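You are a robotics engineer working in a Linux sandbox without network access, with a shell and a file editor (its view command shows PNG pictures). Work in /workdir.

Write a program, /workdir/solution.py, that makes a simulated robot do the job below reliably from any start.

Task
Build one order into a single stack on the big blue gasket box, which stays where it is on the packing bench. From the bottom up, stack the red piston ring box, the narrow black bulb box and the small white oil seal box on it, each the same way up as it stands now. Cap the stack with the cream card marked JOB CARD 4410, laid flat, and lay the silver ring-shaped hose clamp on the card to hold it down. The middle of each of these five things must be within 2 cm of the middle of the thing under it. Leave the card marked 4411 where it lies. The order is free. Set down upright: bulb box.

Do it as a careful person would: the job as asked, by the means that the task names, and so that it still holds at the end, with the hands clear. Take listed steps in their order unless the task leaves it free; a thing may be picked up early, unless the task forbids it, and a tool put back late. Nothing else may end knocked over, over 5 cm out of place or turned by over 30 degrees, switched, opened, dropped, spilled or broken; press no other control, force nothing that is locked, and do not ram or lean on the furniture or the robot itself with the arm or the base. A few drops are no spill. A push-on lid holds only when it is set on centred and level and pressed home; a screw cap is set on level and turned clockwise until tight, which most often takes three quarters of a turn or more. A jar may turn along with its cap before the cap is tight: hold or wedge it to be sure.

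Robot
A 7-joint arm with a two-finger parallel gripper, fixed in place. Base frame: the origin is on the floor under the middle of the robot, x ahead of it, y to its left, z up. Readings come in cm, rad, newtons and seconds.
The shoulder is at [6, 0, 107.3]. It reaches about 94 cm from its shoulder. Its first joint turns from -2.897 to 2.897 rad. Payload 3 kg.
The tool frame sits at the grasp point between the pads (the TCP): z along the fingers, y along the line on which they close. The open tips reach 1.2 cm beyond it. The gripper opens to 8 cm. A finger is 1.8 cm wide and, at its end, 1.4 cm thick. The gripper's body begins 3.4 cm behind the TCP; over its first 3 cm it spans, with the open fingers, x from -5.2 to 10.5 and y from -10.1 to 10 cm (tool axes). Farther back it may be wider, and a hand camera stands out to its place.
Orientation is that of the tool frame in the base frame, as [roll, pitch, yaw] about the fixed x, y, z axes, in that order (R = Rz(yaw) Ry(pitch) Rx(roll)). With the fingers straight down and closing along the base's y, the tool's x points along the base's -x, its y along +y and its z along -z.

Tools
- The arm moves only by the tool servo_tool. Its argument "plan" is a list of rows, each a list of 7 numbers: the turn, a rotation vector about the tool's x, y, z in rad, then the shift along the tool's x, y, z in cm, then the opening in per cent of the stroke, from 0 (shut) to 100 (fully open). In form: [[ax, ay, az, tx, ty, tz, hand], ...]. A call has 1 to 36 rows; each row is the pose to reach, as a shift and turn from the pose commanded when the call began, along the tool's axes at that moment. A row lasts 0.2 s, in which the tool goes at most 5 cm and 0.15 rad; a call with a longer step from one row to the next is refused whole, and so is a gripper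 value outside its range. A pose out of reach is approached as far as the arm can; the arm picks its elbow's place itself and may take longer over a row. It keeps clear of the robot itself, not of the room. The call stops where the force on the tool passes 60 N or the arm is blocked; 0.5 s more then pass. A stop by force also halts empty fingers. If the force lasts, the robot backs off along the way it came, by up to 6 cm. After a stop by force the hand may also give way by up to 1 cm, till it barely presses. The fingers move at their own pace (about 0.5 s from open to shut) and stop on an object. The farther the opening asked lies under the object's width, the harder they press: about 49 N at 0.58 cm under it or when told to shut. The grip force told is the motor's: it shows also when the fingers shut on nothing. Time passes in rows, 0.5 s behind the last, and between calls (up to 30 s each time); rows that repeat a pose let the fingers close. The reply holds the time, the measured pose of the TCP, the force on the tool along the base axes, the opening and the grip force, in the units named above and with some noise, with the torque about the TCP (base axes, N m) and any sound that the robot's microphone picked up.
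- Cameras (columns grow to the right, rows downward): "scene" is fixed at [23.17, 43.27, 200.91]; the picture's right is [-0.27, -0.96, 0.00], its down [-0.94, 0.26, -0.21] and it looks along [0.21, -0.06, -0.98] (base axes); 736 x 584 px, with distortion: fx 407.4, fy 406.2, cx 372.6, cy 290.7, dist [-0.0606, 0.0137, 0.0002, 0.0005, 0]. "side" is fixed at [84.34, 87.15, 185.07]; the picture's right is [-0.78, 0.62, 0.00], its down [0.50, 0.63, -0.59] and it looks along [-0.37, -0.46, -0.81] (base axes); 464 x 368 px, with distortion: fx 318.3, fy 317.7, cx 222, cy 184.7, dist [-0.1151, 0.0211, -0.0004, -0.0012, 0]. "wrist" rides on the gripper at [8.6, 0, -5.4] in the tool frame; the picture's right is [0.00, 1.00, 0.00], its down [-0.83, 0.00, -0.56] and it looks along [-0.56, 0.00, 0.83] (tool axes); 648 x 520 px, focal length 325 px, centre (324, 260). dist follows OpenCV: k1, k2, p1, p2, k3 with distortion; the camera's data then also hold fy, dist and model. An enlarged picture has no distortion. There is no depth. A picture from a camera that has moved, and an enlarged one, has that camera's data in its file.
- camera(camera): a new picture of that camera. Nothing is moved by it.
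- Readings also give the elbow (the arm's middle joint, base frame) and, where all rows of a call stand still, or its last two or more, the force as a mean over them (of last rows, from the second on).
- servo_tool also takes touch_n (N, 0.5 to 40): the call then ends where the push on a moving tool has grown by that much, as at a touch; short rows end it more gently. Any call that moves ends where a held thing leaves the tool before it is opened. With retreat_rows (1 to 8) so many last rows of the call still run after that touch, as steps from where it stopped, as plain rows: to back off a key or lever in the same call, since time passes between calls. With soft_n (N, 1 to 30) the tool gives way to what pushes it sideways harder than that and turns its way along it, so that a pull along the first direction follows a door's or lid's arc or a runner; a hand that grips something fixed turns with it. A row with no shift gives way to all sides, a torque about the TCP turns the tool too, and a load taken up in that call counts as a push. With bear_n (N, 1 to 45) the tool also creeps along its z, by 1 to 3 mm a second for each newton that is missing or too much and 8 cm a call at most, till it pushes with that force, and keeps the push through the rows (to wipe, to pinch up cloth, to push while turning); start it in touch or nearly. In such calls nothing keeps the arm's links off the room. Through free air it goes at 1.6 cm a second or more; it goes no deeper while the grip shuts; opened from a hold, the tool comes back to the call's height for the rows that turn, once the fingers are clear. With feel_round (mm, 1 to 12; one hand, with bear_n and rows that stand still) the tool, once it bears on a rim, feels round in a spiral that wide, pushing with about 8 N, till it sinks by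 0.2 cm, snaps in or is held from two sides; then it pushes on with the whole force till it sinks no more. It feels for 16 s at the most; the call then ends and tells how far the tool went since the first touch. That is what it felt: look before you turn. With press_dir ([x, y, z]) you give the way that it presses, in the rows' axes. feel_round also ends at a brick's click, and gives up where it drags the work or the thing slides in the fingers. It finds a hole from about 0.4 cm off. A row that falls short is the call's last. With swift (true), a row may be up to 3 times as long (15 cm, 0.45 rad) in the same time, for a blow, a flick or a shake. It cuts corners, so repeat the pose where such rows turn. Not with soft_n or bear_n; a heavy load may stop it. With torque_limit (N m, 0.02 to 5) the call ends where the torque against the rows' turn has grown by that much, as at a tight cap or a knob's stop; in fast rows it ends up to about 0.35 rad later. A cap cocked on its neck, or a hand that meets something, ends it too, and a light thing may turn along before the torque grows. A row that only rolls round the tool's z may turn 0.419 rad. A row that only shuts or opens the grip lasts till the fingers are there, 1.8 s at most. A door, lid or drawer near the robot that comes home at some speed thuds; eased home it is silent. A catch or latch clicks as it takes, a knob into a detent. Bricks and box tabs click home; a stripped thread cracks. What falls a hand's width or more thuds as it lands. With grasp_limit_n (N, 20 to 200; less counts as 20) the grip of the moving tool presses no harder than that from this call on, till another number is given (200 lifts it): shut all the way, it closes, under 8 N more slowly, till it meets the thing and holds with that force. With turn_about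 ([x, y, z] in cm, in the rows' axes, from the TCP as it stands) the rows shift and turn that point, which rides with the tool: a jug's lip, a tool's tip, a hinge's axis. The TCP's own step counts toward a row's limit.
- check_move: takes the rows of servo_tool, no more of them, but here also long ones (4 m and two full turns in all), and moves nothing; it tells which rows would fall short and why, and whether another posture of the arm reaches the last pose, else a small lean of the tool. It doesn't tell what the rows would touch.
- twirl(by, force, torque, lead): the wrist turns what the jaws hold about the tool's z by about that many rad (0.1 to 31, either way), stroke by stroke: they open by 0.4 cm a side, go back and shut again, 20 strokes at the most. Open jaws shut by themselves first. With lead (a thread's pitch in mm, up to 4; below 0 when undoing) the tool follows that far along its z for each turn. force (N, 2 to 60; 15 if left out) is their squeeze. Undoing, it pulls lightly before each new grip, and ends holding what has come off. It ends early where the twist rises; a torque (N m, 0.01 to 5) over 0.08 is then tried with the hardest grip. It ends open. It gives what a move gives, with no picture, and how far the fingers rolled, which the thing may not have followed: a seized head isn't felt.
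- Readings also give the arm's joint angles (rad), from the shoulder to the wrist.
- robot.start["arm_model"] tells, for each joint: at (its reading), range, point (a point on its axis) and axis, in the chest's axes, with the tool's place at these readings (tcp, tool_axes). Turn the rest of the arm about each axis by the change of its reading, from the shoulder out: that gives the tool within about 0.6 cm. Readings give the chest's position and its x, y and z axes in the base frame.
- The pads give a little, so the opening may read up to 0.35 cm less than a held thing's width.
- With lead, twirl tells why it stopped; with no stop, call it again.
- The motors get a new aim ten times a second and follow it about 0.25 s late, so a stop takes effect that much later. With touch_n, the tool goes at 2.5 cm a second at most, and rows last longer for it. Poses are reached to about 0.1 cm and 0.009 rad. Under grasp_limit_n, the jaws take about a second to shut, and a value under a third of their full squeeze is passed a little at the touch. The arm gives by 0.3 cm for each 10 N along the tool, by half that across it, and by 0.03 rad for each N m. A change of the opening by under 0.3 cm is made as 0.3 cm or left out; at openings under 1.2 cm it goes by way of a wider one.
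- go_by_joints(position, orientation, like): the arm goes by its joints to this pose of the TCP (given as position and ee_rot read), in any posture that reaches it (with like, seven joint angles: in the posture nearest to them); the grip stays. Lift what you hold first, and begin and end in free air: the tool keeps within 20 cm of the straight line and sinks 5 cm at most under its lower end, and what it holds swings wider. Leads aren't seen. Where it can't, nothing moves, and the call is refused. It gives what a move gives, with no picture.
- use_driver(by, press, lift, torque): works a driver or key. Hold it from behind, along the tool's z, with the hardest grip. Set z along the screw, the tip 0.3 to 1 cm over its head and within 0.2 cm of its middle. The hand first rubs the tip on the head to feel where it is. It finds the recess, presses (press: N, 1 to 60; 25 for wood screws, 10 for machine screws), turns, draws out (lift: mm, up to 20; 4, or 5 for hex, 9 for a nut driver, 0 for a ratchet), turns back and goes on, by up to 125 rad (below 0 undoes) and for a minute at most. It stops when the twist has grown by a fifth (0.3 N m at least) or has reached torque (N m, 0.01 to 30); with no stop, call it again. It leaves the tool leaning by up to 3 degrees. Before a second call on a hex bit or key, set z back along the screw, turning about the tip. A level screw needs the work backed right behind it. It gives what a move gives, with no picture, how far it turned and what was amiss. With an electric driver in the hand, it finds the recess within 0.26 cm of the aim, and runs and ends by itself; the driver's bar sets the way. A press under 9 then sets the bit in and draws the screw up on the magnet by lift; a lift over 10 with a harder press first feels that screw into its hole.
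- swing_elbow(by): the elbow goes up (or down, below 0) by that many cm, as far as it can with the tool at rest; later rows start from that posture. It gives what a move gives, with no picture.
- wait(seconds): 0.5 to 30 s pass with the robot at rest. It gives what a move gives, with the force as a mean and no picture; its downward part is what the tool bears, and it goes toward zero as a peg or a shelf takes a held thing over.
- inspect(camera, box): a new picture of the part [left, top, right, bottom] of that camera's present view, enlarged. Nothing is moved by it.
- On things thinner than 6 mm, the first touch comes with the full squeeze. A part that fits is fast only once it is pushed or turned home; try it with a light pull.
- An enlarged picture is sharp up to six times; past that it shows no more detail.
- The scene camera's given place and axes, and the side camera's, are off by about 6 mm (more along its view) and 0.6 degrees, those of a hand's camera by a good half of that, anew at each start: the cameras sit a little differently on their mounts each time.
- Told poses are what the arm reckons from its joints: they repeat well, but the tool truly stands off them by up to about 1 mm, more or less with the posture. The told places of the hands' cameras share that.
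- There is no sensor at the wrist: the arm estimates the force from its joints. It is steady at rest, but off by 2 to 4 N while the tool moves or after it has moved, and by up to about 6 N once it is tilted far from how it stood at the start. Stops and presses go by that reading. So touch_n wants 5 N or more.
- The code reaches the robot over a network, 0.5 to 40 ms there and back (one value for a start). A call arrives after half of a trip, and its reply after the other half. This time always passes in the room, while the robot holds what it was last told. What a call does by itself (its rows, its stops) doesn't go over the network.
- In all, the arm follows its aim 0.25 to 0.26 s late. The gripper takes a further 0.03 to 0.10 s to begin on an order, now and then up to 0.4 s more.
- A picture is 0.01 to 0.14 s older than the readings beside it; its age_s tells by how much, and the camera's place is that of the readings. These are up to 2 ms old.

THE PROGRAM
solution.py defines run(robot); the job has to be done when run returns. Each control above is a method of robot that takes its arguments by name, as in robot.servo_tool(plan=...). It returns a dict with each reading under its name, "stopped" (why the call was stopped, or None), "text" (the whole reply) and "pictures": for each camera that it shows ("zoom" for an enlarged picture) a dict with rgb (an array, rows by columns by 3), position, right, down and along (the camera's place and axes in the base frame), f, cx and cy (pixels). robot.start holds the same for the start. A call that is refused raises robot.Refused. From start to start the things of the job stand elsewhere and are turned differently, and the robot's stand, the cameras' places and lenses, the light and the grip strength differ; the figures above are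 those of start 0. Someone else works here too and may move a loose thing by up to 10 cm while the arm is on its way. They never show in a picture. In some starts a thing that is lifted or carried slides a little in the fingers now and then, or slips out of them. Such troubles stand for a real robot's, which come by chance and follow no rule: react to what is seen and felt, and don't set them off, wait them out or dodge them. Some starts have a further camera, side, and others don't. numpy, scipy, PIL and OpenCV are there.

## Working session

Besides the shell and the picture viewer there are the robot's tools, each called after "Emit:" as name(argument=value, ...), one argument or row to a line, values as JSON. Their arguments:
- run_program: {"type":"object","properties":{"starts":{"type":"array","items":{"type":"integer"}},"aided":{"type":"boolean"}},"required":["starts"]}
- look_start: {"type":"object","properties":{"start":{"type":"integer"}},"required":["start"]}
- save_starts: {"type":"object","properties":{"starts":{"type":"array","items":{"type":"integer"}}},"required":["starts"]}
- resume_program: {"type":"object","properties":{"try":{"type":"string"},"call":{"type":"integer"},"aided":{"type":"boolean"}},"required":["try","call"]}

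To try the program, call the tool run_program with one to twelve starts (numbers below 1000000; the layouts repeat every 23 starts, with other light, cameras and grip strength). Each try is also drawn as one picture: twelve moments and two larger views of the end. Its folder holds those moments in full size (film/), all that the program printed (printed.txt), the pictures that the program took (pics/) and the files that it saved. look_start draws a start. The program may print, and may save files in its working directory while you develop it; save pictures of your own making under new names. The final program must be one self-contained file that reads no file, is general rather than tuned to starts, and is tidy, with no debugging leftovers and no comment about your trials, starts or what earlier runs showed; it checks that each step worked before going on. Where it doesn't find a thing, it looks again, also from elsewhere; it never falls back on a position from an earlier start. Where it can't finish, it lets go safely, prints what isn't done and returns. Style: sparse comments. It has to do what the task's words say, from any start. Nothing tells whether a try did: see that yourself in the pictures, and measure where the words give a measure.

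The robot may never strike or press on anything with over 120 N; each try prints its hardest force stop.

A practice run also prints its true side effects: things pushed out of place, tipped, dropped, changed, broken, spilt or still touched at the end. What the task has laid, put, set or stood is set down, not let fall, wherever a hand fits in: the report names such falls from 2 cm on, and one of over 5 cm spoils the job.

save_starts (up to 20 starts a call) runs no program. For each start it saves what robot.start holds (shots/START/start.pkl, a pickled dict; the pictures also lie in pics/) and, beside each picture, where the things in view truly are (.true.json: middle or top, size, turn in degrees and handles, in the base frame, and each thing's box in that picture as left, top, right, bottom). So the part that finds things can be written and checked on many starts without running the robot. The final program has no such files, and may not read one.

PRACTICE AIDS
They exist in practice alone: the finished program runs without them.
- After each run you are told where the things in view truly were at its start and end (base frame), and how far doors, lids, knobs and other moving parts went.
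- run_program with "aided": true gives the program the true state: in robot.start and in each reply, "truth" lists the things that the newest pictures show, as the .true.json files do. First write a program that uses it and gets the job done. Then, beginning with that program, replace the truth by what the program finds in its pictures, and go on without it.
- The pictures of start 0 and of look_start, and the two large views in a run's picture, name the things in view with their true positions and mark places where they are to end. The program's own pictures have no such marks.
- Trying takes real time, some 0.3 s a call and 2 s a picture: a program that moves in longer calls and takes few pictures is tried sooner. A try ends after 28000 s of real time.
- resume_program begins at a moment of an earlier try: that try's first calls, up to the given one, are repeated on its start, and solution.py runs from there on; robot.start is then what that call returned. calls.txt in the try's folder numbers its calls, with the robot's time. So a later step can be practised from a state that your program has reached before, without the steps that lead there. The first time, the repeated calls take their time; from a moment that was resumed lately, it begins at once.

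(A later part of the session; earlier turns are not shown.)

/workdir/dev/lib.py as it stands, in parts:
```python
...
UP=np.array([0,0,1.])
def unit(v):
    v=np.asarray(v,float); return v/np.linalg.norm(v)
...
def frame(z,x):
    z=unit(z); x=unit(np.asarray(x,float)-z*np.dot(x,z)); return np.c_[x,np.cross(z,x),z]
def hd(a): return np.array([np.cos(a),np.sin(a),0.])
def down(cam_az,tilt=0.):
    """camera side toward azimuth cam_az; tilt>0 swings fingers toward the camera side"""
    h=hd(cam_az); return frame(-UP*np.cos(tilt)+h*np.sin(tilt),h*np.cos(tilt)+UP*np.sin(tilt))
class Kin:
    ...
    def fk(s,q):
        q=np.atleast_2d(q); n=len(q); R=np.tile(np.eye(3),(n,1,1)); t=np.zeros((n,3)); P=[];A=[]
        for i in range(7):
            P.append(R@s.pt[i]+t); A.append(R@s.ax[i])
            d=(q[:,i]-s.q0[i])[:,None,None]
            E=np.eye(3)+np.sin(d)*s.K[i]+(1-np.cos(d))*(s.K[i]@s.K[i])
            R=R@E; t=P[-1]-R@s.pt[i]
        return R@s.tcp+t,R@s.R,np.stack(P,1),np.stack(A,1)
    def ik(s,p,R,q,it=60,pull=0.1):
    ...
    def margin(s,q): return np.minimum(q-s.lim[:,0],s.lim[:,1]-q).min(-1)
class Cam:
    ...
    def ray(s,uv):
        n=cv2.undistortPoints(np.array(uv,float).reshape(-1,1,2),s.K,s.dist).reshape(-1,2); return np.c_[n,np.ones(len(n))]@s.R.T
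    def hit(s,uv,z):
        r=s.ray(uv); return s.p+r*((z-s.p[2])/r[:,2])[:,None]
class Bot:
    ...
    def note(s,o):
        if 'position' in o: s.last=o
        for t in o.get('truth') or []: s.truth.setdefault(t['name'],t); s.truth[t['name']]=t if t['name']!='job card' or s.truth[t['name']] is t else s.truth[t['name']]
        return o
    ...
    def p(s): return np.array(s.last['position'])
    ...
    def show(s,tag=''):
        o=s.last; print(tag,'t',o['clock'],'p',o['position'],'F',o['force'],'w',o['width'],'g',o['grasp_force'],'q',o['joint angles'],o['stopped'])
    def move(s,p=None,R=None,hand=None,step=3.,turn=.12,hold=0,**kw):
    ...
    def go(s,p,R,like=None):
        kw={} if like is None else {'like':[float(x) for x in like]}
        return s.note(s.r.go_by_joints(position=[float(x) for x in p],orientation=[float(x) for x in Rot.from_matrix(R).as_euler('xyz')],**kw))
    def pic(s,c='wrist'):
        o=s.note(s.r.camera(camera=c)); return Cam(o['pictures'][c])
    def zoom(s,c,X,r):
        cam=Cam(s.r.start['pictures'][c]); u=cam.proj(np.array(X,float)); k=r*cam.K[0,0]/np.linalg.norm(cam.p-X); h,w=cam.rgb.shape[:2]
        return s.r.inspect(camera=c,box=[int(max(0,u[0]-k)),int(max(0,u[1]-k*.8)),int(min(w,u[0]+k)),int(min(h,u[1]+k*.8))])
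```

View /workdir/v/a.png

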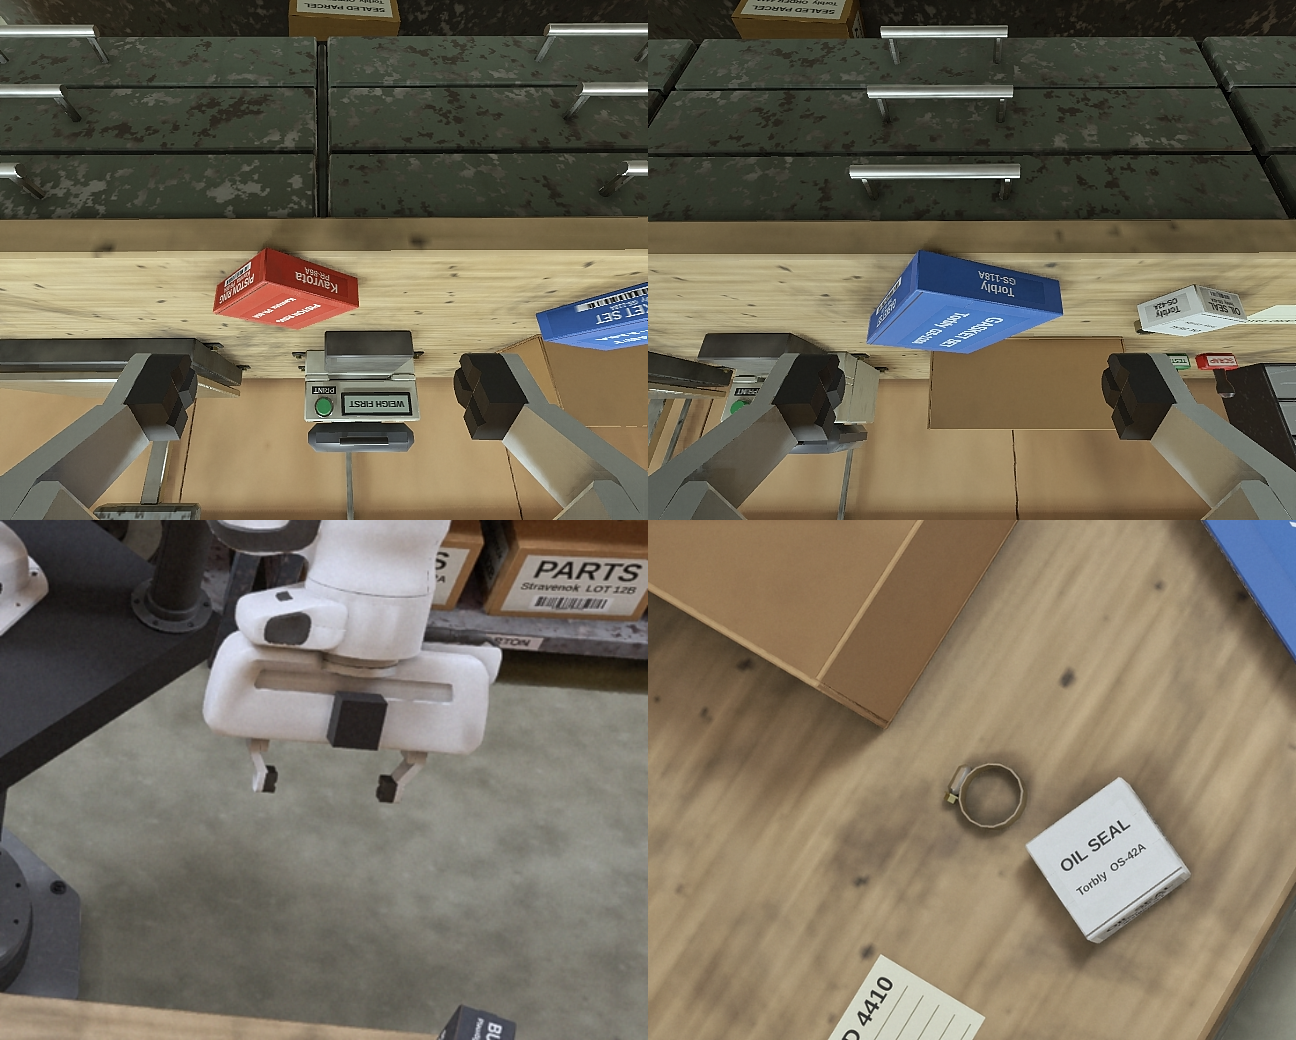

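```bash
cd /workdir; cat > dev/t1.py <<'EOF'
import sys; sys.path.insert(0,'dev')
from lib import *
def L(f):
    d=json.load(open(f+'.json')); d['rgb']=cv2.imread(f+'.png')[...,::-1]; return Cam(d)
def tri(*cu):
    A=np.zeros((3,3));b=np.zeros(3)
    for c,u in cu:
        r=unit(c.ray(u)[0]); M=np.eye(3)-np.outer(r,r); A+=M;b+=M@c.p
    return np.linalg.solve(A,b)
P='runs/003_start0/pics/'
a,b,c=L(P+'004_wrist'),L(P+'006_wrist'),L(P+'009_wrist')
n=hd(np.pi/4);t=hd(3*np.pi/4)
def sh(x): print('n',round(x@n,1),'t',round(x@t,1),'z',round(x[2]-88.3,1))
sh(tri((a,(625,168)),(b,(202,172))))
sh(tri((a,(581,90)),(b,(220,92))))
for cam,u in ((a,(324,251)),(b,(324,252))): sh(cam.hit(u,88.3)[0])
e=b.hit((324,252),88.3)[0]@n
r=b.ray((324,220))[0]; sh(b.p+r*(e-b.p@n)/(r@n))
r=b.ray((372,172))[0]; 
sh(tri((a,(321,152)),(b,(4,155))))
# tray corners
s0=L('shots/0/pics/000_scene'); s1=L('shots/0/pics/000_side')
sh(tri((s0,(368,131)),(a,(325,358))))
sh(tri((s0,(345,165)),(a,(412,358))))
for s in (0,):
  for x in json.load(open(f'shots/{s}/pics/000_scene.true.json'))['things']: print(x['name']); sh(np.array(x['centre']))
for x in json.load(open(f'shots/8/pics/000_scene.true.json'))['things']: print(x)
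EOF
python3 dev/t1.py
```

```text
n 60.3 t -21.7 z -9.1
n 60.3 t -21.7 z -20.5
n 59.8 t -50.2 z 0.0
n 59.6 t -10.1 z 0.0
n 59.6 t -10.1 z -3.1
n 67.0 t -50.5 z -18.1
n 84.7 t -49.7 z 3.6
n 85.2 t -36.7 z 3.3
piston ring box
n 66.7 t -53.8 z 1.5
gasket set box
n 71.7 t -12.4 z 1.8
bulb box
n 66.6 t 40.2 z 4.0
oil seal box
n 71.6 t 13.4 z 1.5
job card
n 77.3 t 31.5 z 0.0
hose clamp
n 80.5 t 13.7 z 0.6
{'name': 'piston ring box', 'centre': [75.5, 10.3, 88.6], 'size': [10.0, 10.0, 3.0], 'yaw': -174.0, 'tilt': 0, 'foot_top_z': [87.1, 90.1], 'box': [129, 268, 223, 359]}
{'name': 'gasket set box', 'centre': [61.0, 23.8, 88.8], 'size': [20.0, 14.0, 3.5], 'yaw': -117.0, 'tilt': 0, 'foot_top_z': [87.1, 90.6], 'box': [250, 266, 356, 408]}
{'name': 'bulb box', 'centre': [50.9, 45.4, 91.1], 'size': [5.0, 4.0, 8.0], 'yaw': 140.0, 'tilt': 0, 'foot_top_z': [87.1, 95.1], 'box': [418, 406, 461, 440]}
{'name': 'oil seal box', 'centre': [29.9, 49.6, 88.6], 'size': [7.0, 7.0, 3.0], 'yaw': 71.0, 'tilt': 0, 'foot_top_z': [87.1, 90.1], 'box': [537, 341, 598, 397]}
{'name': 'job card', 'centre': [36.1, 61.1, 87.1], 'size': [12.7, 7.6, 0.1], 'yaw': -51.0, 'tilt': 0, 'foot_top_z': [87.1, 87.1], 'box': [527, 418, 620, 493]}
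{'name': 'hose clamp', 'centre': [41.1, 46.4, 87.7], 'size': [4.7, 3.9, 1.2], 'yaw': 160.0, 'tilt': 0, 'foot_top_z': [87.1, 88.3], 'box': [477, 379, 510, 405]}
{'name': 'shipping box', 'centre': [74.0, 49.4, 93.6], 'size': [30.0, 22.0, 13.0], 'yaw': -51.0, 'tilt': 0, 'foot_top_z': [87.1, 100.1], 'box': [178, 425, 450, 590]}
```

```bash
cd /workdir; cat > dev/t2.py <<'EOF'
import sys; sys.path.insert(0,'dev')
from lib import *
import pickle
lay={}
for s in range(23):
    T={}
    for x in json.load(open(f'shots/{s}/pics/000_scene.true.json'))['things']: T.setdefault(x['name'],x)
    a=np.radians(T['job card']['yaw']+90); n=hd(a); t=hd(a+np.pi/2); c=np.array(T['job card']['centre']); e=c@n-17.6; t0=c@t
    sh=np.array([6,0,0])
    out=f'{s:2d} az {np.degrees(a):3.0f} edge {e-sh@n:4.1f} card_t {t0-sh@t:5.1f} r{np.linalg.norm((c-sh)[:2]):3.0f}|'
    for k in ('piston ring box','gasket set box','bulb box','oil seal box','hose clamp'):
        x=np.array(T[k]['centre']); out+=f" {k[:4]} {x@n-e:4.1f} {x@t-t0:5.1f} y{(T[k]['yaw']-np.degrees(a))%180:3.0f} r{np.linalg.norm((x-sh)[:2]):3.0f}|"
    if 'shipping box' in T: x=np.array(T['shipping box']['centre']); out+=f' ship {x@n-e:.1f} {x@t-t0:.1f}'
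    print(out); lay[s]=(a,e,T)
pickle.dump(lay,open('dev/lay.pkl','wb'))
EOF
python3 dev/t2.py
```

```text
 0 az  45 edge 55.4 card_t  35.7 r 81| pist  7.0 -85.3 y141 r 80| gask 12.0 -43.9 y153 r 68| bulb  6.9   8.7 y163 r 77| oil  11.9 -18.0 y 66 r 70| hose 20.8 -17.7 y  3 r 78|
 1 az  42 edge 50.3 card_t  38.3 r 78| pist  9.9 -61.2 y 36 r 64| gask 15.5 -43.2 y  6 r 66| bulb 24.3 -26.8 y172 r 75| oil  13.5 -28.9 y 81 r 64| hose 26.0   2.4 y134 r 86|
 2 az  48 edge 54.5 card_t  34.1 r 80| pist 11.7 -76.6 y 76 r 79| gask 11.5 -47.5 y139 r 67| bulb  7.2   0.8 y144 r 71| oil  21.0 -25.0 y 59 r 76| hose 19.4 -10.7 y 88 r 78|
 3 az  43 edge 47.5 card_t  24.8 r 70| pist 14.7 -75.4 y 62 r 80| gask 16.5 -50.7 y 89 r 69| bulb  4.1 -11.7 y134 r 53| oil  13.6 -29.2 y173 r 61| hose 11.6 -10.0 y 20 r 61|
 4 az  42 edge 44.1 card_t  27.1 r 67| pist 10.7 -69.8 y 49 r 69| gask 19.7 -49.0 y 90 r 67| bulb 13.5 -11.7 y105 r 60| oil  17.8 -23.6 y 19 r 62| hose  4.0  -1.7 y148 r 54|
 5 az  48 edge 52.7 card_t  34.9 r 78| pist  7.1 -80.5 y 36 r 75| gask 15.0 -48.6 y 48 r 69| bulb  6.4   9.6 y 62 r 74| oil  17.0 -23.3 y 82 r 71| hose 26.1  -4.9 y 47 r 84|
 6 az  48 edge 43.6 card_t  38.9 r 73| pist  7.1 -63.0 y179 r 56| gask 11.7 -42.8 y 70 r 56| bulb 10.4   8.6 y176 r 72| oil  11.6 -21.7 y 36 r 58| hose 21.4 -20.0 y130 r 68|
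 7 az  42 edge 54.3 card_t  35.9 r 80| pist 28.5 -61.0 y 69 r 87| gask  8.8 -43.7 y  3 r 64| bulb 10.7   1.1 y169 r 75| oil   8.2 -22.7 y 59 r 64| hose 23.9 -15.3 y118 r 81|
 8 az  39 edge 44.2 card_t  28.5 r 68| pist 16.3 -64.3 y147 r 70| gask 13.5 -44.7 y 24 r 60| bulb 19.2 -21.5 y101 r 64| oil   5.5  -5.0 y 32 r 55| hose 12.2 -14.6 y121 r 58| ship 39.7 -32.9
 9 az  49 edge 53.1 card_t  33.5 r 78| pist  8.4 -80.4 y144 r 77| gask 11.4 -44.6 y142 r 65| bulb 27.8 -11.4 y 43 r 84| oil   7.9 -21.3 y158 r 62| hose  6.3   3.1 y 13 r 70|
10 az  44 edge 55.3 card_t  27.5 r 78| pist 28.5 -57.4 y 43 r 89| gask 13.9 -38.0 y 11 r 70| bulb  6.1 -15.5 y 39 r 62| oil  16.4 -22.4 y 95 r 72| hose 10.0   5.9 y 57 r 73|
11 az  41 edge 45.3 card_t  35.7 r 72| pist 16.6 -80.5 y 42 r 77| gask 12.8 -41.3 y 37 r 58| bulb 20.9 -23.2 y 56 r 67| oil   8.0 -20.3 y 44 r 56| hose 11.2  -2.9 y 82 r 65|
12 az  49 edge 48.8 card_t  33.6 r 74| pist 16.3 -76.0 y116 r 78| gask 11.1 -49.7 y174 r 62| bulb 17.9 -26.4 y142 r 67| oil   6.7 -25.7 y116 r 56| hose 15.8 -12.1 y 37 r 68|
13 az  47 edge 44.4 card_t  42.4 r 75| pist 14.1 -87.8 y169 r 74| gask  9.3 -55.6 y 95 r 55| bulb 15.1  -9.6 y 95 r 68| oil   9.7 -28.6 y150 r 56| hose 24.1 -10.5 y102 r 76|
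14 az  52 edge 57.9 card_t  38.7 r 85| pist  6.1 -90.1 y144 r 82| gask 13.7 -56.6 y 79 r 74| bulb 16.3 -18.1 y 86 r 77| oil  28.2 -11.4 y 86 r 90| hose 22.6 -30.6 y119 r 81|
15 az  47 edge 50.7 card_t  35.9 r 77| pist 21.6 -87.3 y 76 r 89| gask 14.7 -47.4 y 37 r 66| bulb 20.9 -14.0 y 76 r 75| oil  10.8 -21.8 y172 r 63| hose 23.8 -21.7 y 88 r 76|
16 az  47 edge 55.3 card_t  38.0 r 82| pist 19.7 -76.7 y  4 r 84| gask  9.2 -58.7 y 13 r 68| bulb 10.5  -4.8 y 89 r 74| oil  14.1 -22.4 y112 r 71| hose 10.4   2.4 y138 r 77|
17 az   7 edge 43.5 card_t  22.9 r 65| pist 10.7 -76.0 y145 r 76| gask 14.4 -57.2 y 16 r 67| bulb 26.7 -12.6 y 59 r 71| oil   7.8 -17.6 y 32 r 52| hose  5.9 -28.6 y114 r 50|
18 az  45 edge 47.7 card_t  25.5 r 70| pist 15.3 -74.2 y114 r 80| gask 11.7 -44.9 y 54 r 63| bulb 10.5  -4.2 y  9 r 62| oil   5.2 -22.3 y126 r 53| hose 23.8 -21.6 y149 r 72|
19 az  45 edge 39.5 card_t  31.3 r 65| pist 17.5 -64.4 y 39 r 66| gask 11.7 -41.2 y 54 r 52| bulb 26.4  -1.7 y140 r 72| oil   6.0 -19.9 y 69 r 47| hose 21.3 -10.3 y116 r 64| ship 39.4 -33.2
20 az  43 edge 43.7 card_t  45.4 r 76| pist 16.0 -87.2 y 53 r 73| gask 16.9 -58.3 y 78 r 62| bulb 14.1  -9.8 y179 r 68| oil   9.8 -22.3 y 69 r 58| hose 18.6 -16.4 y 28 r 69| ship 39.4 -33.1
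21 az  42 edge 41.1 card_t  33.9 r 68| pist 12.0 -80.1 y 96 r 70| gask  9.6 -47.7 y 76 r 53| bulb  7.8 -16.5 y 76 r 52| oil   5.2 -29.0 y 18 r 47| hose 18.2 -23.1 y143 r 60|
22 az  49 edge 49.3 card_t  24.5 r 71| pist 16.7 -66.6 y  9 r 78| gask 15.6 -49.6 y  9 r 70| bulb  4.2 -21.2 y 48 r 54| oil  18.6 -30.9 y 72 r 68| hose 25.1  -2.9 y 79 r 77|
```

```bash
cd /workdir; cat > dev/t3.py <<'EOF'
import sys; sys.path.insert(0,'dev')
from lib import *
ims=[]
for s in range(40):
    d=pickle.load(open(f'shots/{s}/start.pkl','rb')); w=d['pictures']['wrist']
    R=Rot.from_euler('xyz',d['ee_rot']).as_matrix()
    sd=d['pictures']['side']
    print(s,np.round(R.T@(w['position']-d['position']),1),np.round(R.T@w['along'],2),np.round(R.T@w['right'],2),w['f'],w['cx'],w['cy'],w['rgb'].shape[:2],w.get('dist'),'side',np.round(sd['position']),sd['f'],np.round(d['joint angles'],1))
    if s in (1,7,8,14,17,20): ims.append(cv2.resize(w['rgb'][...,::-1],(648,520)))
cv2.imwrite('v/a.png',np.vstack([np.hstack(ims[:3]),np.hstack(ims[3:])]))
EOF
python3 dev/t3.py
```

```text
0 [ 8.6 -0.2 -5.4] [-0.56 -0.    0.83] [-0.  1.  0.] 325.2 324.0 260.0 (520, 648) None side [ 84.  87. 185.] 318.3 [ 0.9 -0.3  0.   2.1  0.   1.3  0.9]
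1 [ 8.7 -0.1 -5.4] [-0.56 -0.    0.83] [-0.  1.  0.] 325.2 324.0 260.0 (520, 648) None side [ 83.  -0. 171.] 344.4 [ 1.3 -0.6  0.1  2.5  0.1  1.3  1.4]
2 [ 8.6 -0.1 -5.4] [-0.56 -0.    0.83] [-0.  1. -0.] 325.2 324.0 260.0 (520, 648) None side [ 96. -21. 157.] 352.8 [ 1.3 -0.3  0.   2.2  0.   1.3  1.3]
3 [ 8.6 -0.1 -5.4] [-0.56  0.    0.83] [ 0.  1. -0.] 325.2 324.0 260.0 (520, 648) None side [ 64. 102. 155.] 396.9 [-0.1 -0.8 -0.1  2.5 -0.1  1.4 -0.1]
4 [ 8.6 -0.1 -5.4] [-0.56 -0.    0.83] [-0.  1.  0.] 325.2 324.0 260.0 (520, 648) None side [105.   6. 172.] 327.9 [-0.  -0.7 -0.   2.4 -0.   1.5 -0. ]
5 [ 8.6 -0.2 -5.4] [-0.56  0.    0.83] [ 0.  1. -0.] 325.2 324.0 260.0 (520, 648) None side [ 84. -33. 156.] 367.7 [ 1.1 -0.3  0.   2.   0.   1.4  1.1]
6 [ 8.6 -0.2 -5.4] [-0.56  0.    0.83] [-0.  1. -0.] 325.2 324.0 260.0 (520, 648) None side [ 57. 102. 166.] 376.6 [ 1.3 -0.6  0.   2.5  0.   1.3  1.3]
7 [ 8.6 -0.1 -5.4] [-0.56 -0.    0.83] [0. 1. 0.] 325.2 324.0 260.0 (520, 648) None side [109.  16. 169.] 321.9 [ 0.4 -0.7  0.1  2.4  0.   1.4  0.4]
8 [ 8.6 -0.1 -5.4] [-0.56 -0.    0.83] [-0.  1. -0.] 325.2 324.0 260.0 (520, 648) None side [119.   1. 202.] 465.7 [ 0.5 -0.3  0.   2.2  0.   1.3  0.5]
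9 [ 8.6 -0.1 -5.4] [-0.56 -0.    0.83] [-0.  1. -0.] 325.2 324.0 260.0 (520, 648) None side [123.   9. 159.] 339.6 [ 1.  -0.3  0.   2.3  0.   1.2  1. ]
10 [ 8.7 -0.1 -5.4] [-0.56  0.    0.83] [ 0.  1. -0.] 325.2 324.0 260.0 (520, 648) None side [ 94.  -1. 173.] 365.8 [ 0.5 -0.5  0.   2.5  0.   1.2  0.5]
11 [ 8.6 -0.2 -5.4] [-0.56 -0.    0.83] [-0.  1.  0.] 325.2 324.0 260.0 (520, 648) None side [121.   4. 161.] 341.2 [ 0.6 -0.4  0.   2.1  0.   1.4  0.6]
12 [ 8.6 -0.2 -5.4] [-0.56 -0.    0.83] [0. 1. 0.] 325.2 324.0 260.0 (520, 648) None side [101.  62. 175.] 403.2 [ 1.3 -0.6  0.2  2.5  0.1  1.2  1.4]
13 [ 8.6 -0.1 -5.4] [-0.56 -0.    0.83] [-0.  1.  0.] 325.2 324.0 260.0 (520, 648) None side [ 20. 105. 172.] 324.6 [ 0.5 -0.4  0.   2.2  0.   1.3  0.5]
14 [ 8.6 -0.1 -5.4] [-0.56  0.    0.83] [ 0.  1. -0.] 325.2 324.0 260.0 (520, 648) None side [-11. 108. 153.] 321.0 [ 0.1 -0.3  0.   2.   0.   1.4  0.1]
15 [ 8.6 -0.1 -5.4] [-0.56  0.    0.83] [ 0.  1. -0.] 325.2 324.0 260.0 (520, 648) None side [ 17.  84. 186.] 302.6 [ 0.4 -0.4  0.   2.3  0.   1.2  0.5]
16 [ 8.6 -0.1 -5.4] [-0.56 -0.    0.83] [-0.  1.  0.] 325.2 324.0 260.0 (520, 648) None side [ -3. 105. 161.] 335.1 [ 0.  -0.5  0.   2.4  0.   1.3  0. ]
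17 [ 8.6 -0.2 -5.4] [-0.56  0.    0.83] [ 0.  1. -0.] 325.2 324.0 260.0 (520, 648) None side [ 81. -79. 162.] 330.3 [ 0.5 -0.2  0.   2.   0.   1.3  0.6]
18 [ 8.6 -0.2 -5.4] [-0.56 -0.    0.83] [-0.  1.  0.] 325.2 324.0 260.0 (520, 648) None side [ 11.  67. 179.] 312.3 [ 1.3 -0.1  0.1  2.1  0.   1.2  1.4]
19 [ 8.6 -0.1 -5.4] [-0.56 -0.    0.83] [-0.  1.  0.] 325.2 324.0 260.0 (520, 648) None side [ 63. -24. 171.] 374.9 [ 1.1 -0.3  0.   2.2  0.   1.3  1.1]
20 [ 8.6 -0.1 -5.4] [-0.56 -0.    0.83] [0. 1. 0.] 325.2 324.0 260.0 (520, 648) None side [103.  35. 183.] 355.1 [ 0.6 -0.3  0.   2.2  0.   1.2  0.7]
21 [ 8.6 -0.1 -5.4] [-0.56  0.    0.83] [-0.  1. -0.] 325.2 324.0 260.0 (520, 648) None side [101.  49. 177.] 371.7 [ 0.1 -0.4  0.   2.2  0.   1.3  0.1]
22 [ 8.6 -0.1 -5.4] [-0.56  0.    0.83] [ 0.  1. -0.] 325.2 324.0 260.0 (520, 648) None side [ -1.  95. 151.] 351.2 [ 0.  -0.7  0.1  2.4  0.   1.4  0. ]
23 [ 8.6 -0.1 -5.4] [-0.56 -0.    0.83] [0. 1. 0.] 325.2 324.0 260.0 (520, 648) None side [ 23.  95. 183.] 314.0 [ 0.  -0.6  0.   2.4  0.   1.4  0. ]
24 [ 8.6 -0.1 -5.4] [-0.56 -0.    0.83] [-0.  1.  0.] 325.2 324.0 260.0 (520, 648) None side [ 49. -10. 173.] 350.5 [ 1.3 -0.4  0.   2.1  0.   1.4  1.4]
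25 [ 8.6 -0.1 -5.4] [-0.56 -0.    0.83] [-0.  1.  0.] 325.2 324.0 260.0 (520, 648) None side [124.  26. 158.] 345.1 [ 1.1 -0.5 -0.1  2.4 -0.1  1.2  1. ]
26 [ 8.6 -0.1 -5.4] [-0.56  0.    0.83] [ 0.  1. -0.] 325.2 324.0 260.0 (520, 648) None side [ 93. -24. 177.] 343.5 [-0.2 -0.6 -0.   2.5 -0.   1.2 -0.2]
27 [ 8.6 -0.1 -5.4] [-0.56 -0.    0.83] [-0.  1.  0.] 325.2 324.0 260.0 (520, 648) None side [ 71. -22. 179.] 352.7 [ 0.7 -0.4  0.   2.2  0.   1.4  0.7]
28 [ 8.6 -0.1 -5.4] [-0.56  0.    0.83] [ 0.  1. -0.] 325.2 324.0 260.0 (520, 648) None side [-34.  57. 156.] 400.7 [ 0.5 -0.2  0.   2.2  0.   1.2  0.6]
29 [ 8.7 -0.1 -5.4] [-0.56  0.    0.83] [ 0.  1. -0.] 325.2 324.0 260.0 (520, 648) None side [ 68. -19. 159.] 357.3 [ 1.4 -0.1  0.3  2.   0.   1.2  1.7]
30 [ 8.6 -0.1 -5.4] [-0.56 -0.    0.83] [-0.  1.  0.] 325.2 324.0 260.0 (520, 648) None side [ 48. 105. 175.] 390.7 [ 0.6 -0.4  0.   2.2  0.   1.3  0.6]
31 [ 8.6 -0.1 -5.4] [-0.56  0.    0.83] [ 0.  1. -0.] 325.2 324.0 260.0 (520, 648) None side [ 83. -27. 164.] 392.5 [-0.  -0.3 -0.   2.2 -0.   1.2 -0. ]
32 [ 8.6 -0.1 -5.4] [-0.56 -0.    0.83] [-0.  1.  0.] 325.2 324.0 260.0 (520, 648) None side [ 84. -36. 206.] 447.2 [ 0.6 -0.6  0.   2.5  0.   1.3  0.6]
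33 [ 8.7 -0.1 -5.4] [-0.56 -0.    0.83] [0. 1. 0.] 325.2 324.0 260.0 (520, 648) None side [ 18.  87. 179.] 367.3 [ 0.2 -0.4  0.   2.2  0.   1.4  0.3]
34 [ 8.6 -0.1 -5.4] [-0.56 -0.    0.83] [-0.  1.  0.] 325.2 324.0 260.0 (520, 648) None side [ 49.  99. 171.] 365.6 [ 0.6 -0.4  0.   2.3  0.   1.3  0.6]
35 [ 8.6 -0.1 -5.4] [-0.56 -0.    0.83] [-0.  1.  0.] 325.2 324.0 260.0 (520, 648) None side [-24.  76. 160.] 347.7 [ 0.  -0.6  0.   2.5  0.   1.2  0. ]
36 [ 8.6 -0.1 -5.4] [-0.56 -0.    0.83] [-0.  1.  0.] 325.2 324.0 260.0 (520, 648) None side [ 85. -11. 180.] 310.0 [ 0.9 -0.4  0.   2.2  0.   1.3  1. ]
37 [ 8.6 -0.2 -5.4] [-0.56 -0.    0.83] [-0.  1.  0.] 325.2 324.0 260.0 (520, 648) None side [-16. 144. 168.] 451.9 [ 0.9 -0.3  0.   2.1  0.   1.3  0.9]
38 [ 8.6 -0.1 -5.4] [-0.56 -0.    0.83] [0. 1. 0.] 325.2 324.0 260.0 (520, 648) None side [ 87.  -8. 186.] 344.2 [ 0.4 -0.4  0.   2.3  0.   1.2  0.4]
39 [ 8.6 -0.1 -5.4] [-0.56  0.    0.83] [ 0.  1. -0.] 325.2 324.0 260.0 (520, 648) None side [ 15.  94. 179.] 316.9 [ 0.4 -0.3  0.   2.2  0.   1.2  0.5]
```

View /workdir/v/a.png

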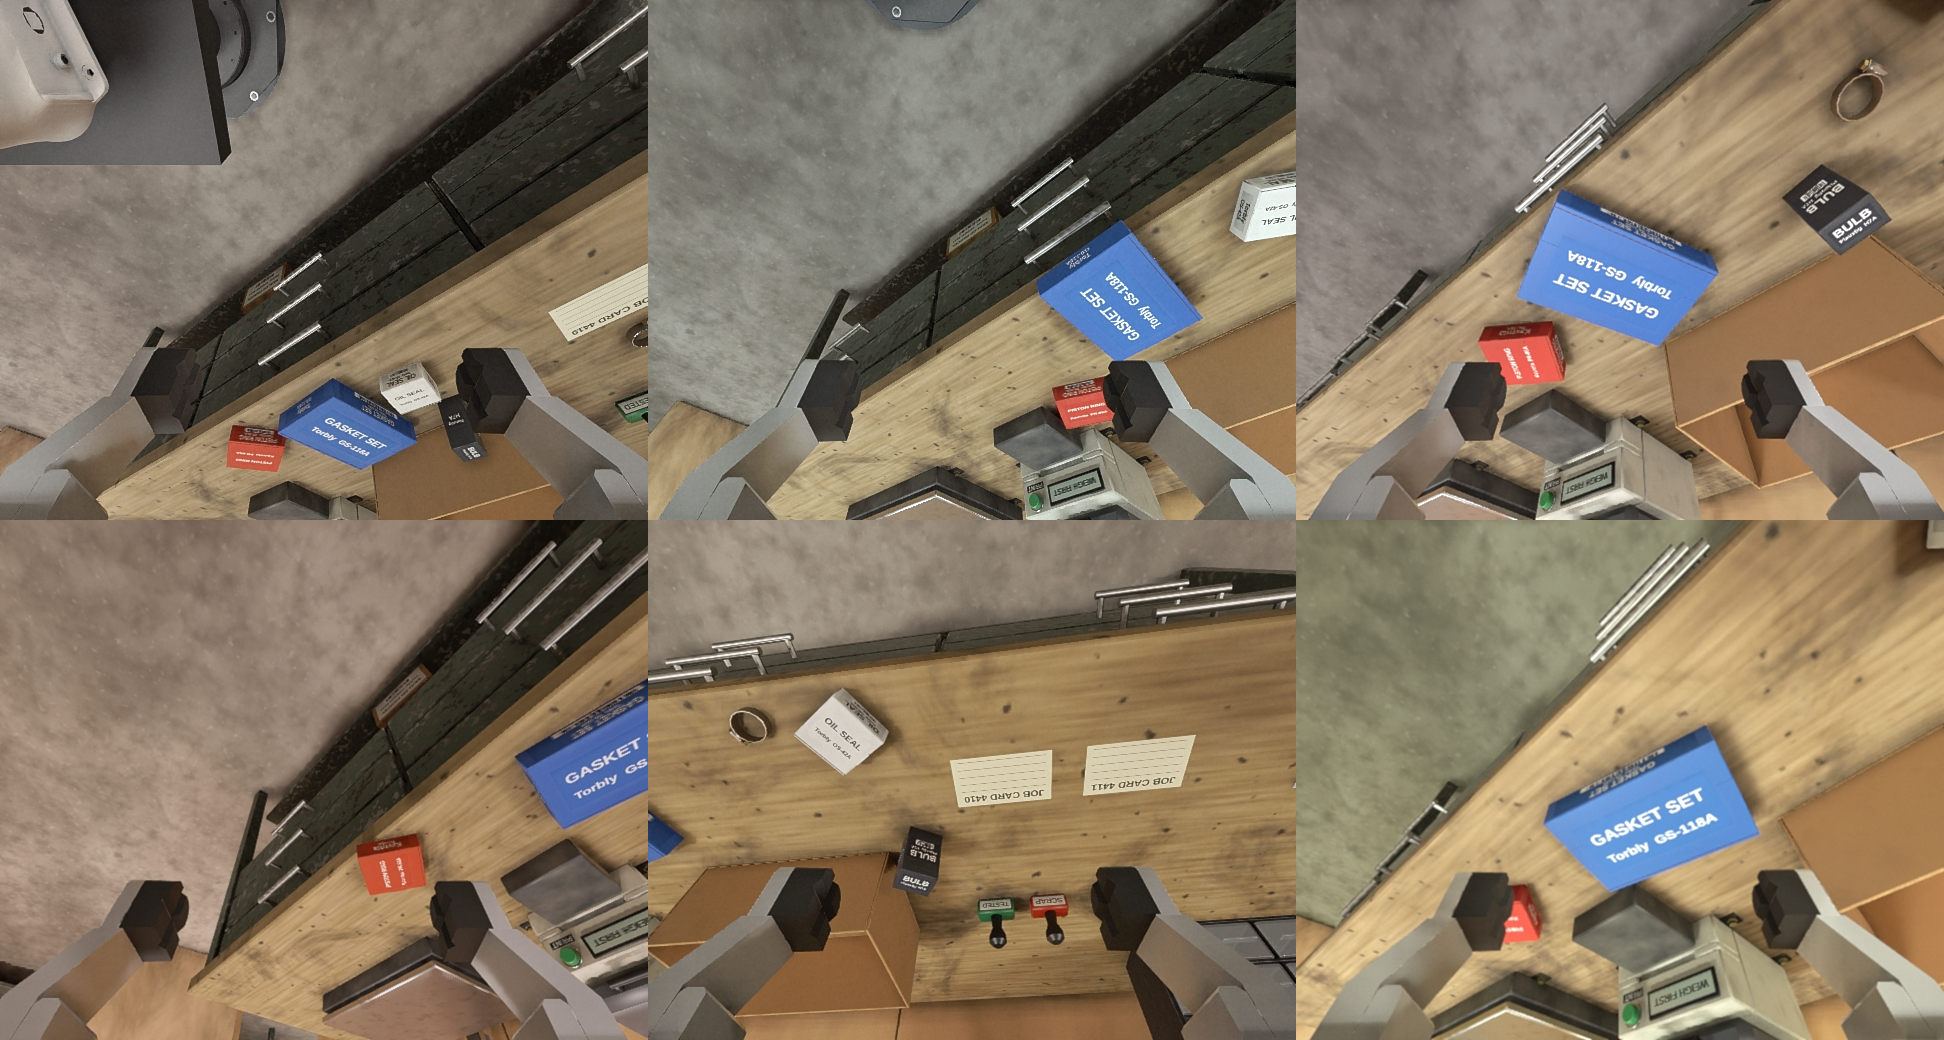

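```bash
cd /workdir; cat > dev/t4.py <<'EOF'
import sys; sys.path.insert(0,'dev')
from lib import *
import time
k=Kin(pickle.load(open('shots/0/start.pkl','rb')))
rng=np.random.default_rng(0)
def level(az,side,pitch=0):
    z=hd(az)*np.cos(pitch)-UP*np.sin(pitch); return frame(z,hd(az+side*np.pi/2))
a=np.pi/4;n=hd(a);t=hd(a+np.pi/2)
seeds=rng.uniform(k.lim[:,0],k.lim[:,1],(150,7)); seeds[:,1]=np.abs(seeds[:,1])*.7-.3; seeds[:,0]=a+rng.uniform(-1.5,1.5,150); seeds[:,2]*=.5
def best(p,R):
    q,e=k.ik(p,R,seeds); _,_,P,_=k.fk(q); ok=(e<.003)&(P[:,3,2]>100)
    if not ok.any(): return -1,None
    q=q[ok]; m=k.margin(q); return m.max(),q[m.argmax()]
for name,dn,z,pitch,ts in (('edge',-2,89,0,(-50,-30,0,25,40)),('redplace',8,96,.4,(-25,-10,0)),('cardplace',8,106,0,(-25,-10,0))):
  for e in (40,48,58):
    for tt in ts:
        out=f'{name} e{e} t{tt:4d} '
        for side in (1,-1):
            for da in (-.8,-.4,0,.4,.8):
                m,q=best(np.array([6,0,z])+n*(e+dn)+t*tt,level(a+da,side,pitch)); out+=f'{m:5.2f} '
                if da==0: qq=q
            out+=f' {np.round(qq,1) if qq is not None else None} |'
        print(out)
EOF
time python3 dev/t4.py
```

```text
edge e40 t -50  0.23  0.69  0.99  0.94  0.72  [-0.9  0.7  0.6  2.   1.7  1.1 -1.2] | 0.24  0.66  0.14  0.12  0.15  [-1.2  0.9  0.9  2.   1.5  0.9  1.9] |
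edge e40 t -30  0.37  0.40  0.50  0.64  0.92  [-1.6  1.2  1.2  2.5  1.7  0.5 -1.7] | 0.24  0.40  0.50  0.22  0.17  [ 1.5 -1.2 -1.9  2.5  1.7  0.5  1.4] |
edge e40 t   0  0.25  0.17  0.07  0.19  0.25  [-1.2  1.2  1.   3.   2.3  1.  -2.6] | 0.25  0.11  0.12  0.19  0.24  [-0.1 -1.6  2.3  2.9 -2.3  0.8 -3.4] |
edge e40 t  25  0.77  0.51  0.40  0.29  0.30  [-0.  -1.1  1.9  2.6 -1.9  0.6 -1.3] | 0.77  0.51  0.36  0.22  0.33  [-0.3 -0.7  2.1  2.7 -2.   1.   1.7] |
edge e40 t  40  0.96  0.92  0.71  0.63  0.21  [-0.2 -0.9  2.1  2.3 -1.6  0.8 -1.7] | 0.96  0.92  0.68  0.41  0.20  [ 2.1  0.5 -0.1  2.4 -2.   1.4  1.3] |
edge e48 t -50  0.13  0.57  0.98  0.88  0.63  [-0.6  0.7  0.4  1.9  1.9  1.1 -1.2] | 0.14  0.62  0.16  0.11  0.15  [-1.1  1.   0.9  1.9  1.6  0.8  1.9] |
edge e48 t -30  0.39  0.34  0.64  0.77  1.04  [ 1.9 -1.1 -2.   2.4  2.   0.6 -1.8] | 0.20  0.34  0.64  0.20  0.12  [-1.2  0.9  1.1  2.4  2.   0.8  1.4] |
edge e48 t   0  0.45  0.36  0.26  0.37  0.45  [ 2.2 -1.3 -2.1  2.8  2.5  1.1 -2.6] | 0.45  0.27  0.27  0.39  0.45  [ 2.1 -1.3 -2.1  2.8  2.5  1.   0.5] |
edge e48 t  25  0.90  0.66  0.56  0.29  0.50  [-0.3 -1.   2.   2.5 -2.1  0.7 -1.2] | 0.90  0.66  0.48  0.19  0.51  [ 1.9  0.4 -0.4  2.6 -2.3  1.3  1.5] |
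edge e48 t  40  0.89  1.04  0.80  0.47  0.20  [ 2.   0.6 -0.3  2.2 -2.1  1.3 -1.8] | 0.89  1.01  0.78  0.26  0.22  [ 2.   0.6 -0.2  2.2 -2.1  1.3  1.3] |
edge e58 t -50  0.17  0.48  0.86  0.75  0.39  [-0.4  0.8  0.3  1.7  2.   1.1 -1.1] | 0.07  0.51  0.15  0.09  0.14  [-0.9  1.2  1.   1.7  1.6  0.6  1.9] |
edge e58 t -30  0.46  0.20  0.67  1.00  0.94  [-0.9  1.1  1.1  2.1  2.1  0.7 -1.8] | 0.30  0.21  0.64  0.15  0.12  [-0.8  0.9  0.9  2.2  2.2  0.8  1.4] |
edge e58 t   0  0.73  0.61  0.20  0.59  0.74  [ 2.4 -1.3 -2.   2.5  2.7  1.  -2.6] | 0.72  0.44  0.22  0.61  0.37  [ 2.4 -1.4 -2.   2.5  2.6  1.   0.5] |
edge e58 t  25  1.02  0.89  0.61  0.15  0.57  [-0.7 -1.   2.1  2.2 -2.3  0.7 -1.2] | 1.02  0.86  0.43  0.14  0.57  [ 1.8  0.5 -0.5  2.3 -2.4  1.2  1.5] |
edge e58 t  40  0.75  0.95  0.76  0.33  0.27  [ 2.1  0.7 -0.5  2.  -2.1  1.  -1.8] | 0.75  0.95  0.74  0.21  0.28  [ 2.   0.7 -0.5  2.  -2.1  1.   1.3] |
redplace e40 t -25  0.35  0.08  0.57  0.63  0.83  [-1.1  0.2  1.3  2.5  2.3  0.6 -1.2] | 0.35  0.07  0.46  0.48  0.44  [-1.2  0.6  1.5  2.4  2.4  0.3  1.5] |
redplace e40 t -10  0.55  0.17  0.18  0.54  0.52  [-0.8 -0.6  1.5  2.7  2.7  0.9 -0.7] | 0.45  0.17  0.14  0.56  0.40  [-0.2 -0.1  0.8  2.7  2.7  0.7  1.9] |
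redplace e40 t   0  0.43  0.39  0.01  0.38  0.43  [-0.5 -1.1  1.6  2.7  2.9  0.8 -0.2] | 0.43  0.37  0.02  0.38  0.40  [-0.5 -1.4  1.7  2.8  2.8  0.8 -3.1] |
redplace e48 t -25  0.47  0.09  0.53  0.84  1.03  [ 0.3  0.2  0.1  2.3  2.3  0.6 -1.1] | 0.47  0.10  0.43  0.52  0.47  [-0.8  0.5  1.1  2.2  2.4  0.3  1.6] |
redplace e48 t -10  0.74  0.23  0.18  0.68  0.75  [-1.1 -0.7  1.7  2.5  2.7  0.8 -0.6] | 0.71  0.23  0.14  0.61  0.49  [ 2.1  1.1 -1.5  2.5  2.7  1.  -3.4] |
redplace e48 t   0  0.67  0.47  0.06  0.47  0.67  [-0.8 -1.1  1.7  2.5  2.8  0.8 -0.2] | 0.67  0.47  0.07  0.36  0.51  [-0.7 -1.4  1.7  2.5  2.8  0.8 -3.1] |
redplace e58 t -25  0.67  0.16  0.52  1.15  1.12  [ 0.4  0.4  0.   1.9  2.3  0.5 -1. ] | 0.67  0.16  0.42  0.53  0.37  [-0.4  0.7  0.9  1.8  2.4  0.2  1.7] |
redplace e58 t -10  1.01  0.31  0.20  0.86  1.07  [ 1.8  0.8 -1.2  2.1  2.7  0.7 -0.5] | 1.01  0.31  0.16  0.57  0.44  [ 1.9  1.2 -1.4  2.2  2.7  0.9 -3.3] |
redplace e58 t   0  0.99  0.53  0.12  0.53  0.99  [-1.  -1.2  1.8  2.1  2.7  0.7 -0.1] | 0.99  0.53  0.12  0.43  0.44  [ 2.1  1.3 -1.4  2.2  2.7  0.7 -3.1] |
cardplace e40 t -25  0.28 -1.00  0.55  0.60  0.83  [ 1.6 -0.8 -1.5  2.5  2.3  0.5 -1.7] | 0.28 -1.00  0.55  0.12  0.29  [ 1.6 -0.8 -1.5  2.5  2.3  0.5  1.4] |
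cardplace e40 t -10  0.44  0.07  0.09  0.47  0.50  [ 1.3 -0.4 -0.8  2.8  2.8  0.8 -1.6] | 0.38  0.07  0.09  0.48  0.17  [ 1.2 -0.4 -0.7  2.8  2.8  0.9  1.6] |
cardplace e40 t   0  0.39  0.36 -1.00  0.36  0.39  None | 0.39  0.28 -1.00  0.36  0.21  None |
cardplace e48 t -25  0.38 -1.00  0.46  0.81  1.02  [ 2.  -0.5 -1.7  2.3  2.4  0.7 -1.5] | 0.37 -1.00  0.44  0.11  0.28  [-1.2  0.8  1.5  2.3  2.4  0.5  1.4] |
cardplace e48 t -10  0.66  0.11  0.03  0.62  0.72  [ 1.7 -0.2 -1.1  2.5  2.8  0.9 -1.5] | 0.64  0.11  0.03  0.63  0.24  [ 1.8 -0.2 -1.2  2.5  2.8  0.9  1.6] |
cardplace e48 t   0  0.64  0.41 -1.00  0.42  0.64  None | 0.64  0.41 -1.00  0.40  0.19  None |
cardplace e58 t -25  0.55 -1.00  0.39  1.10  1.17  [-0.7  0.6  1.1  2.   2.5  0.6 -1.6] | 0.54 -1.00  0.38  0.12  0.24  [-0.7  0.7  1.2  2.   2.5  0.5  1.5] |
cardplace e58 t -10  0.96  0.16 -1.00  0.74  1.04  None | 0.85  0.16 -1.00  0.56  0.16  None |
cardplace e58 t   0  0.95  0.43 -1.00  0.43  0.96  None | 0.95  0.43 -1.00  0.43  0.14  None |
real	0m19.477s
user	0m19.632s
sys	0m0.032s
```

```bash
cd /workdir
cat >> dev/lib.py <<'EOF'
def level(az,side,pitch=0):
    z=hd(az)*np.cos(pitch)-UP*np.sin(pitch); return frame(z,hd(az+side*np.pi/2))
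def best(k,p,R,n=150):
    rng=np.random.default_rng(0)
    seeds=rng.uniform(k.lim[:,0],k.lim[:,1],(n,7)); seeds[:,1]=np.abs(seeds[:,1])*.7-.3; seeds[:,0]=np.arctan2(p[1],p[0])+rng.uniform(-1.5,1.5,n); seeds[:,2]*=.5
    q,e=k.ik(p,R,seeds); _,_,P,_=k.fk(q); ok=(e<.003)&(P[:,3,2]>110)&(q[:,1]>-.3)
    q=q[ok]; m=k.margin(q); return q[m.argmax()]
def tr(b,name):
    x=b.truth[name]; print('   ',name,x['centre'],x['yaw'],x['tilt'],x['foot_top_z']); return np.array(x['centre']),np.radians(x['yaw'])
EOF
python3 - <<'EOF'
import re
s=open('/workdir/dev/lib.py').read()
a=s.index("        for t in o.get('truth')"); b=s.index("\n",a)
s=s[:a]+"        for t in (o.get('truth') or [])[::-1]: s.truth[t['name']]=t"+s[b:]
open('/workdir/dev/lib.py','w').write(s)
EOF
cat > solution.py <<'EOF'
import sys, os
sys.path.insert(0,'/workdir/dev')
from lib import *
def run(robot):
    b=Bot(robot); k=Kin(robot.start)
    T=b.truth; z=T['gasket set box']['foot_top_z'][0]
    c,y=tr(b,'job card'); a=y+np.pi/2; n=hd(a); t=hd(a+np.pi/2); e=c@n-17.6
    RED='piston ring box'
    c,y=tr(b,RED)
    da=.2
    dy=(a+da-y+np.pi/4)%(np.pi/2)-np.pi/4
    b.move(np.r_[c[:2],z+20],down(a+np.pi-dy),hand=50); b.show('above')
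    b.move(np.r_[c[:2],z+5.5]); b.show()
    b.move(np.r_[c[:2],z+3],touch_n=6,step=.25); b.show('touch')
    o=b.note(robot.wait(seconds=.5)); b.show('rest')
    g=c+n*(e+2.2-c@n); g[2]=b.p[2]
    b.move(g,down(a+np.pi),step=1,turn=.06,bear_n=8); b.show('drag'); print(b.last['text'])
    b.move(b.p+UP*12,hand=100); b.pic('scene'); c,y=tr(b,RED); print('n',c@n-e,'yaw',np.degrees(y-a))
    b.move(b.p-n*12+UP*5)
    R=level(a+da,1); g=c-hd(a+da)*3.7
    q=best(k,g-hd(a+da)*8+UP*15,R); print(q)
    b.go(g-hd(a+da)*8+UP*15,R,q); b.show('level')
    b.move(g-hd(a+da)*8); b.show(); b.pic()
    b.move(g,R,step=1); b.show('at'); b.pic()
    b.move(hand=0,hold=6,grasp_limit_n=25); b.show('grip'); b.note(robot.wait(seconds=.5)); b.show()
    b.move(g+UP*12,step=1.5); b.show('lift');b.note(robot.wait(seconds=.5)); b.show(); b.pic(); tr(b,RED); b.zoom('side',b.p,20)
    B,_=tr(b,'gasket set box')
    az=a+.5; th=.42; R=level(az,1,th)
    far=np.r_[B[:2],z+3.5]+hd(az)*5
    up=np.cross(R[:,0],R[:,2]); up*=np.sign(up[2])
    g=far-R[:,2]*8.7+up*1.5
    b.move(g+UP*5,R,step=2); b.show('over'); b.pic(); tr(b,RED)
    b.move(g-UP*.5,R,step=.25,touch_n=5); b.show('touch'); print(g); b.pic('scene'); tr(b,RED); b.zoom('side',b.p,20)
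    for h in (45,60,75,90,100):
        b.move(hand=h); b.show(h); b.pic(); tr(b,RED)
    b.zoom('side',b.p,20)
    b.move(b.p-hd(az)*4,step=.4); b.show('out'); b.pic(); tr(b,RED); tr(b,'gasket set box')
    b.move(b.p+UP*15)
EOF
```

```text
(no output)
```

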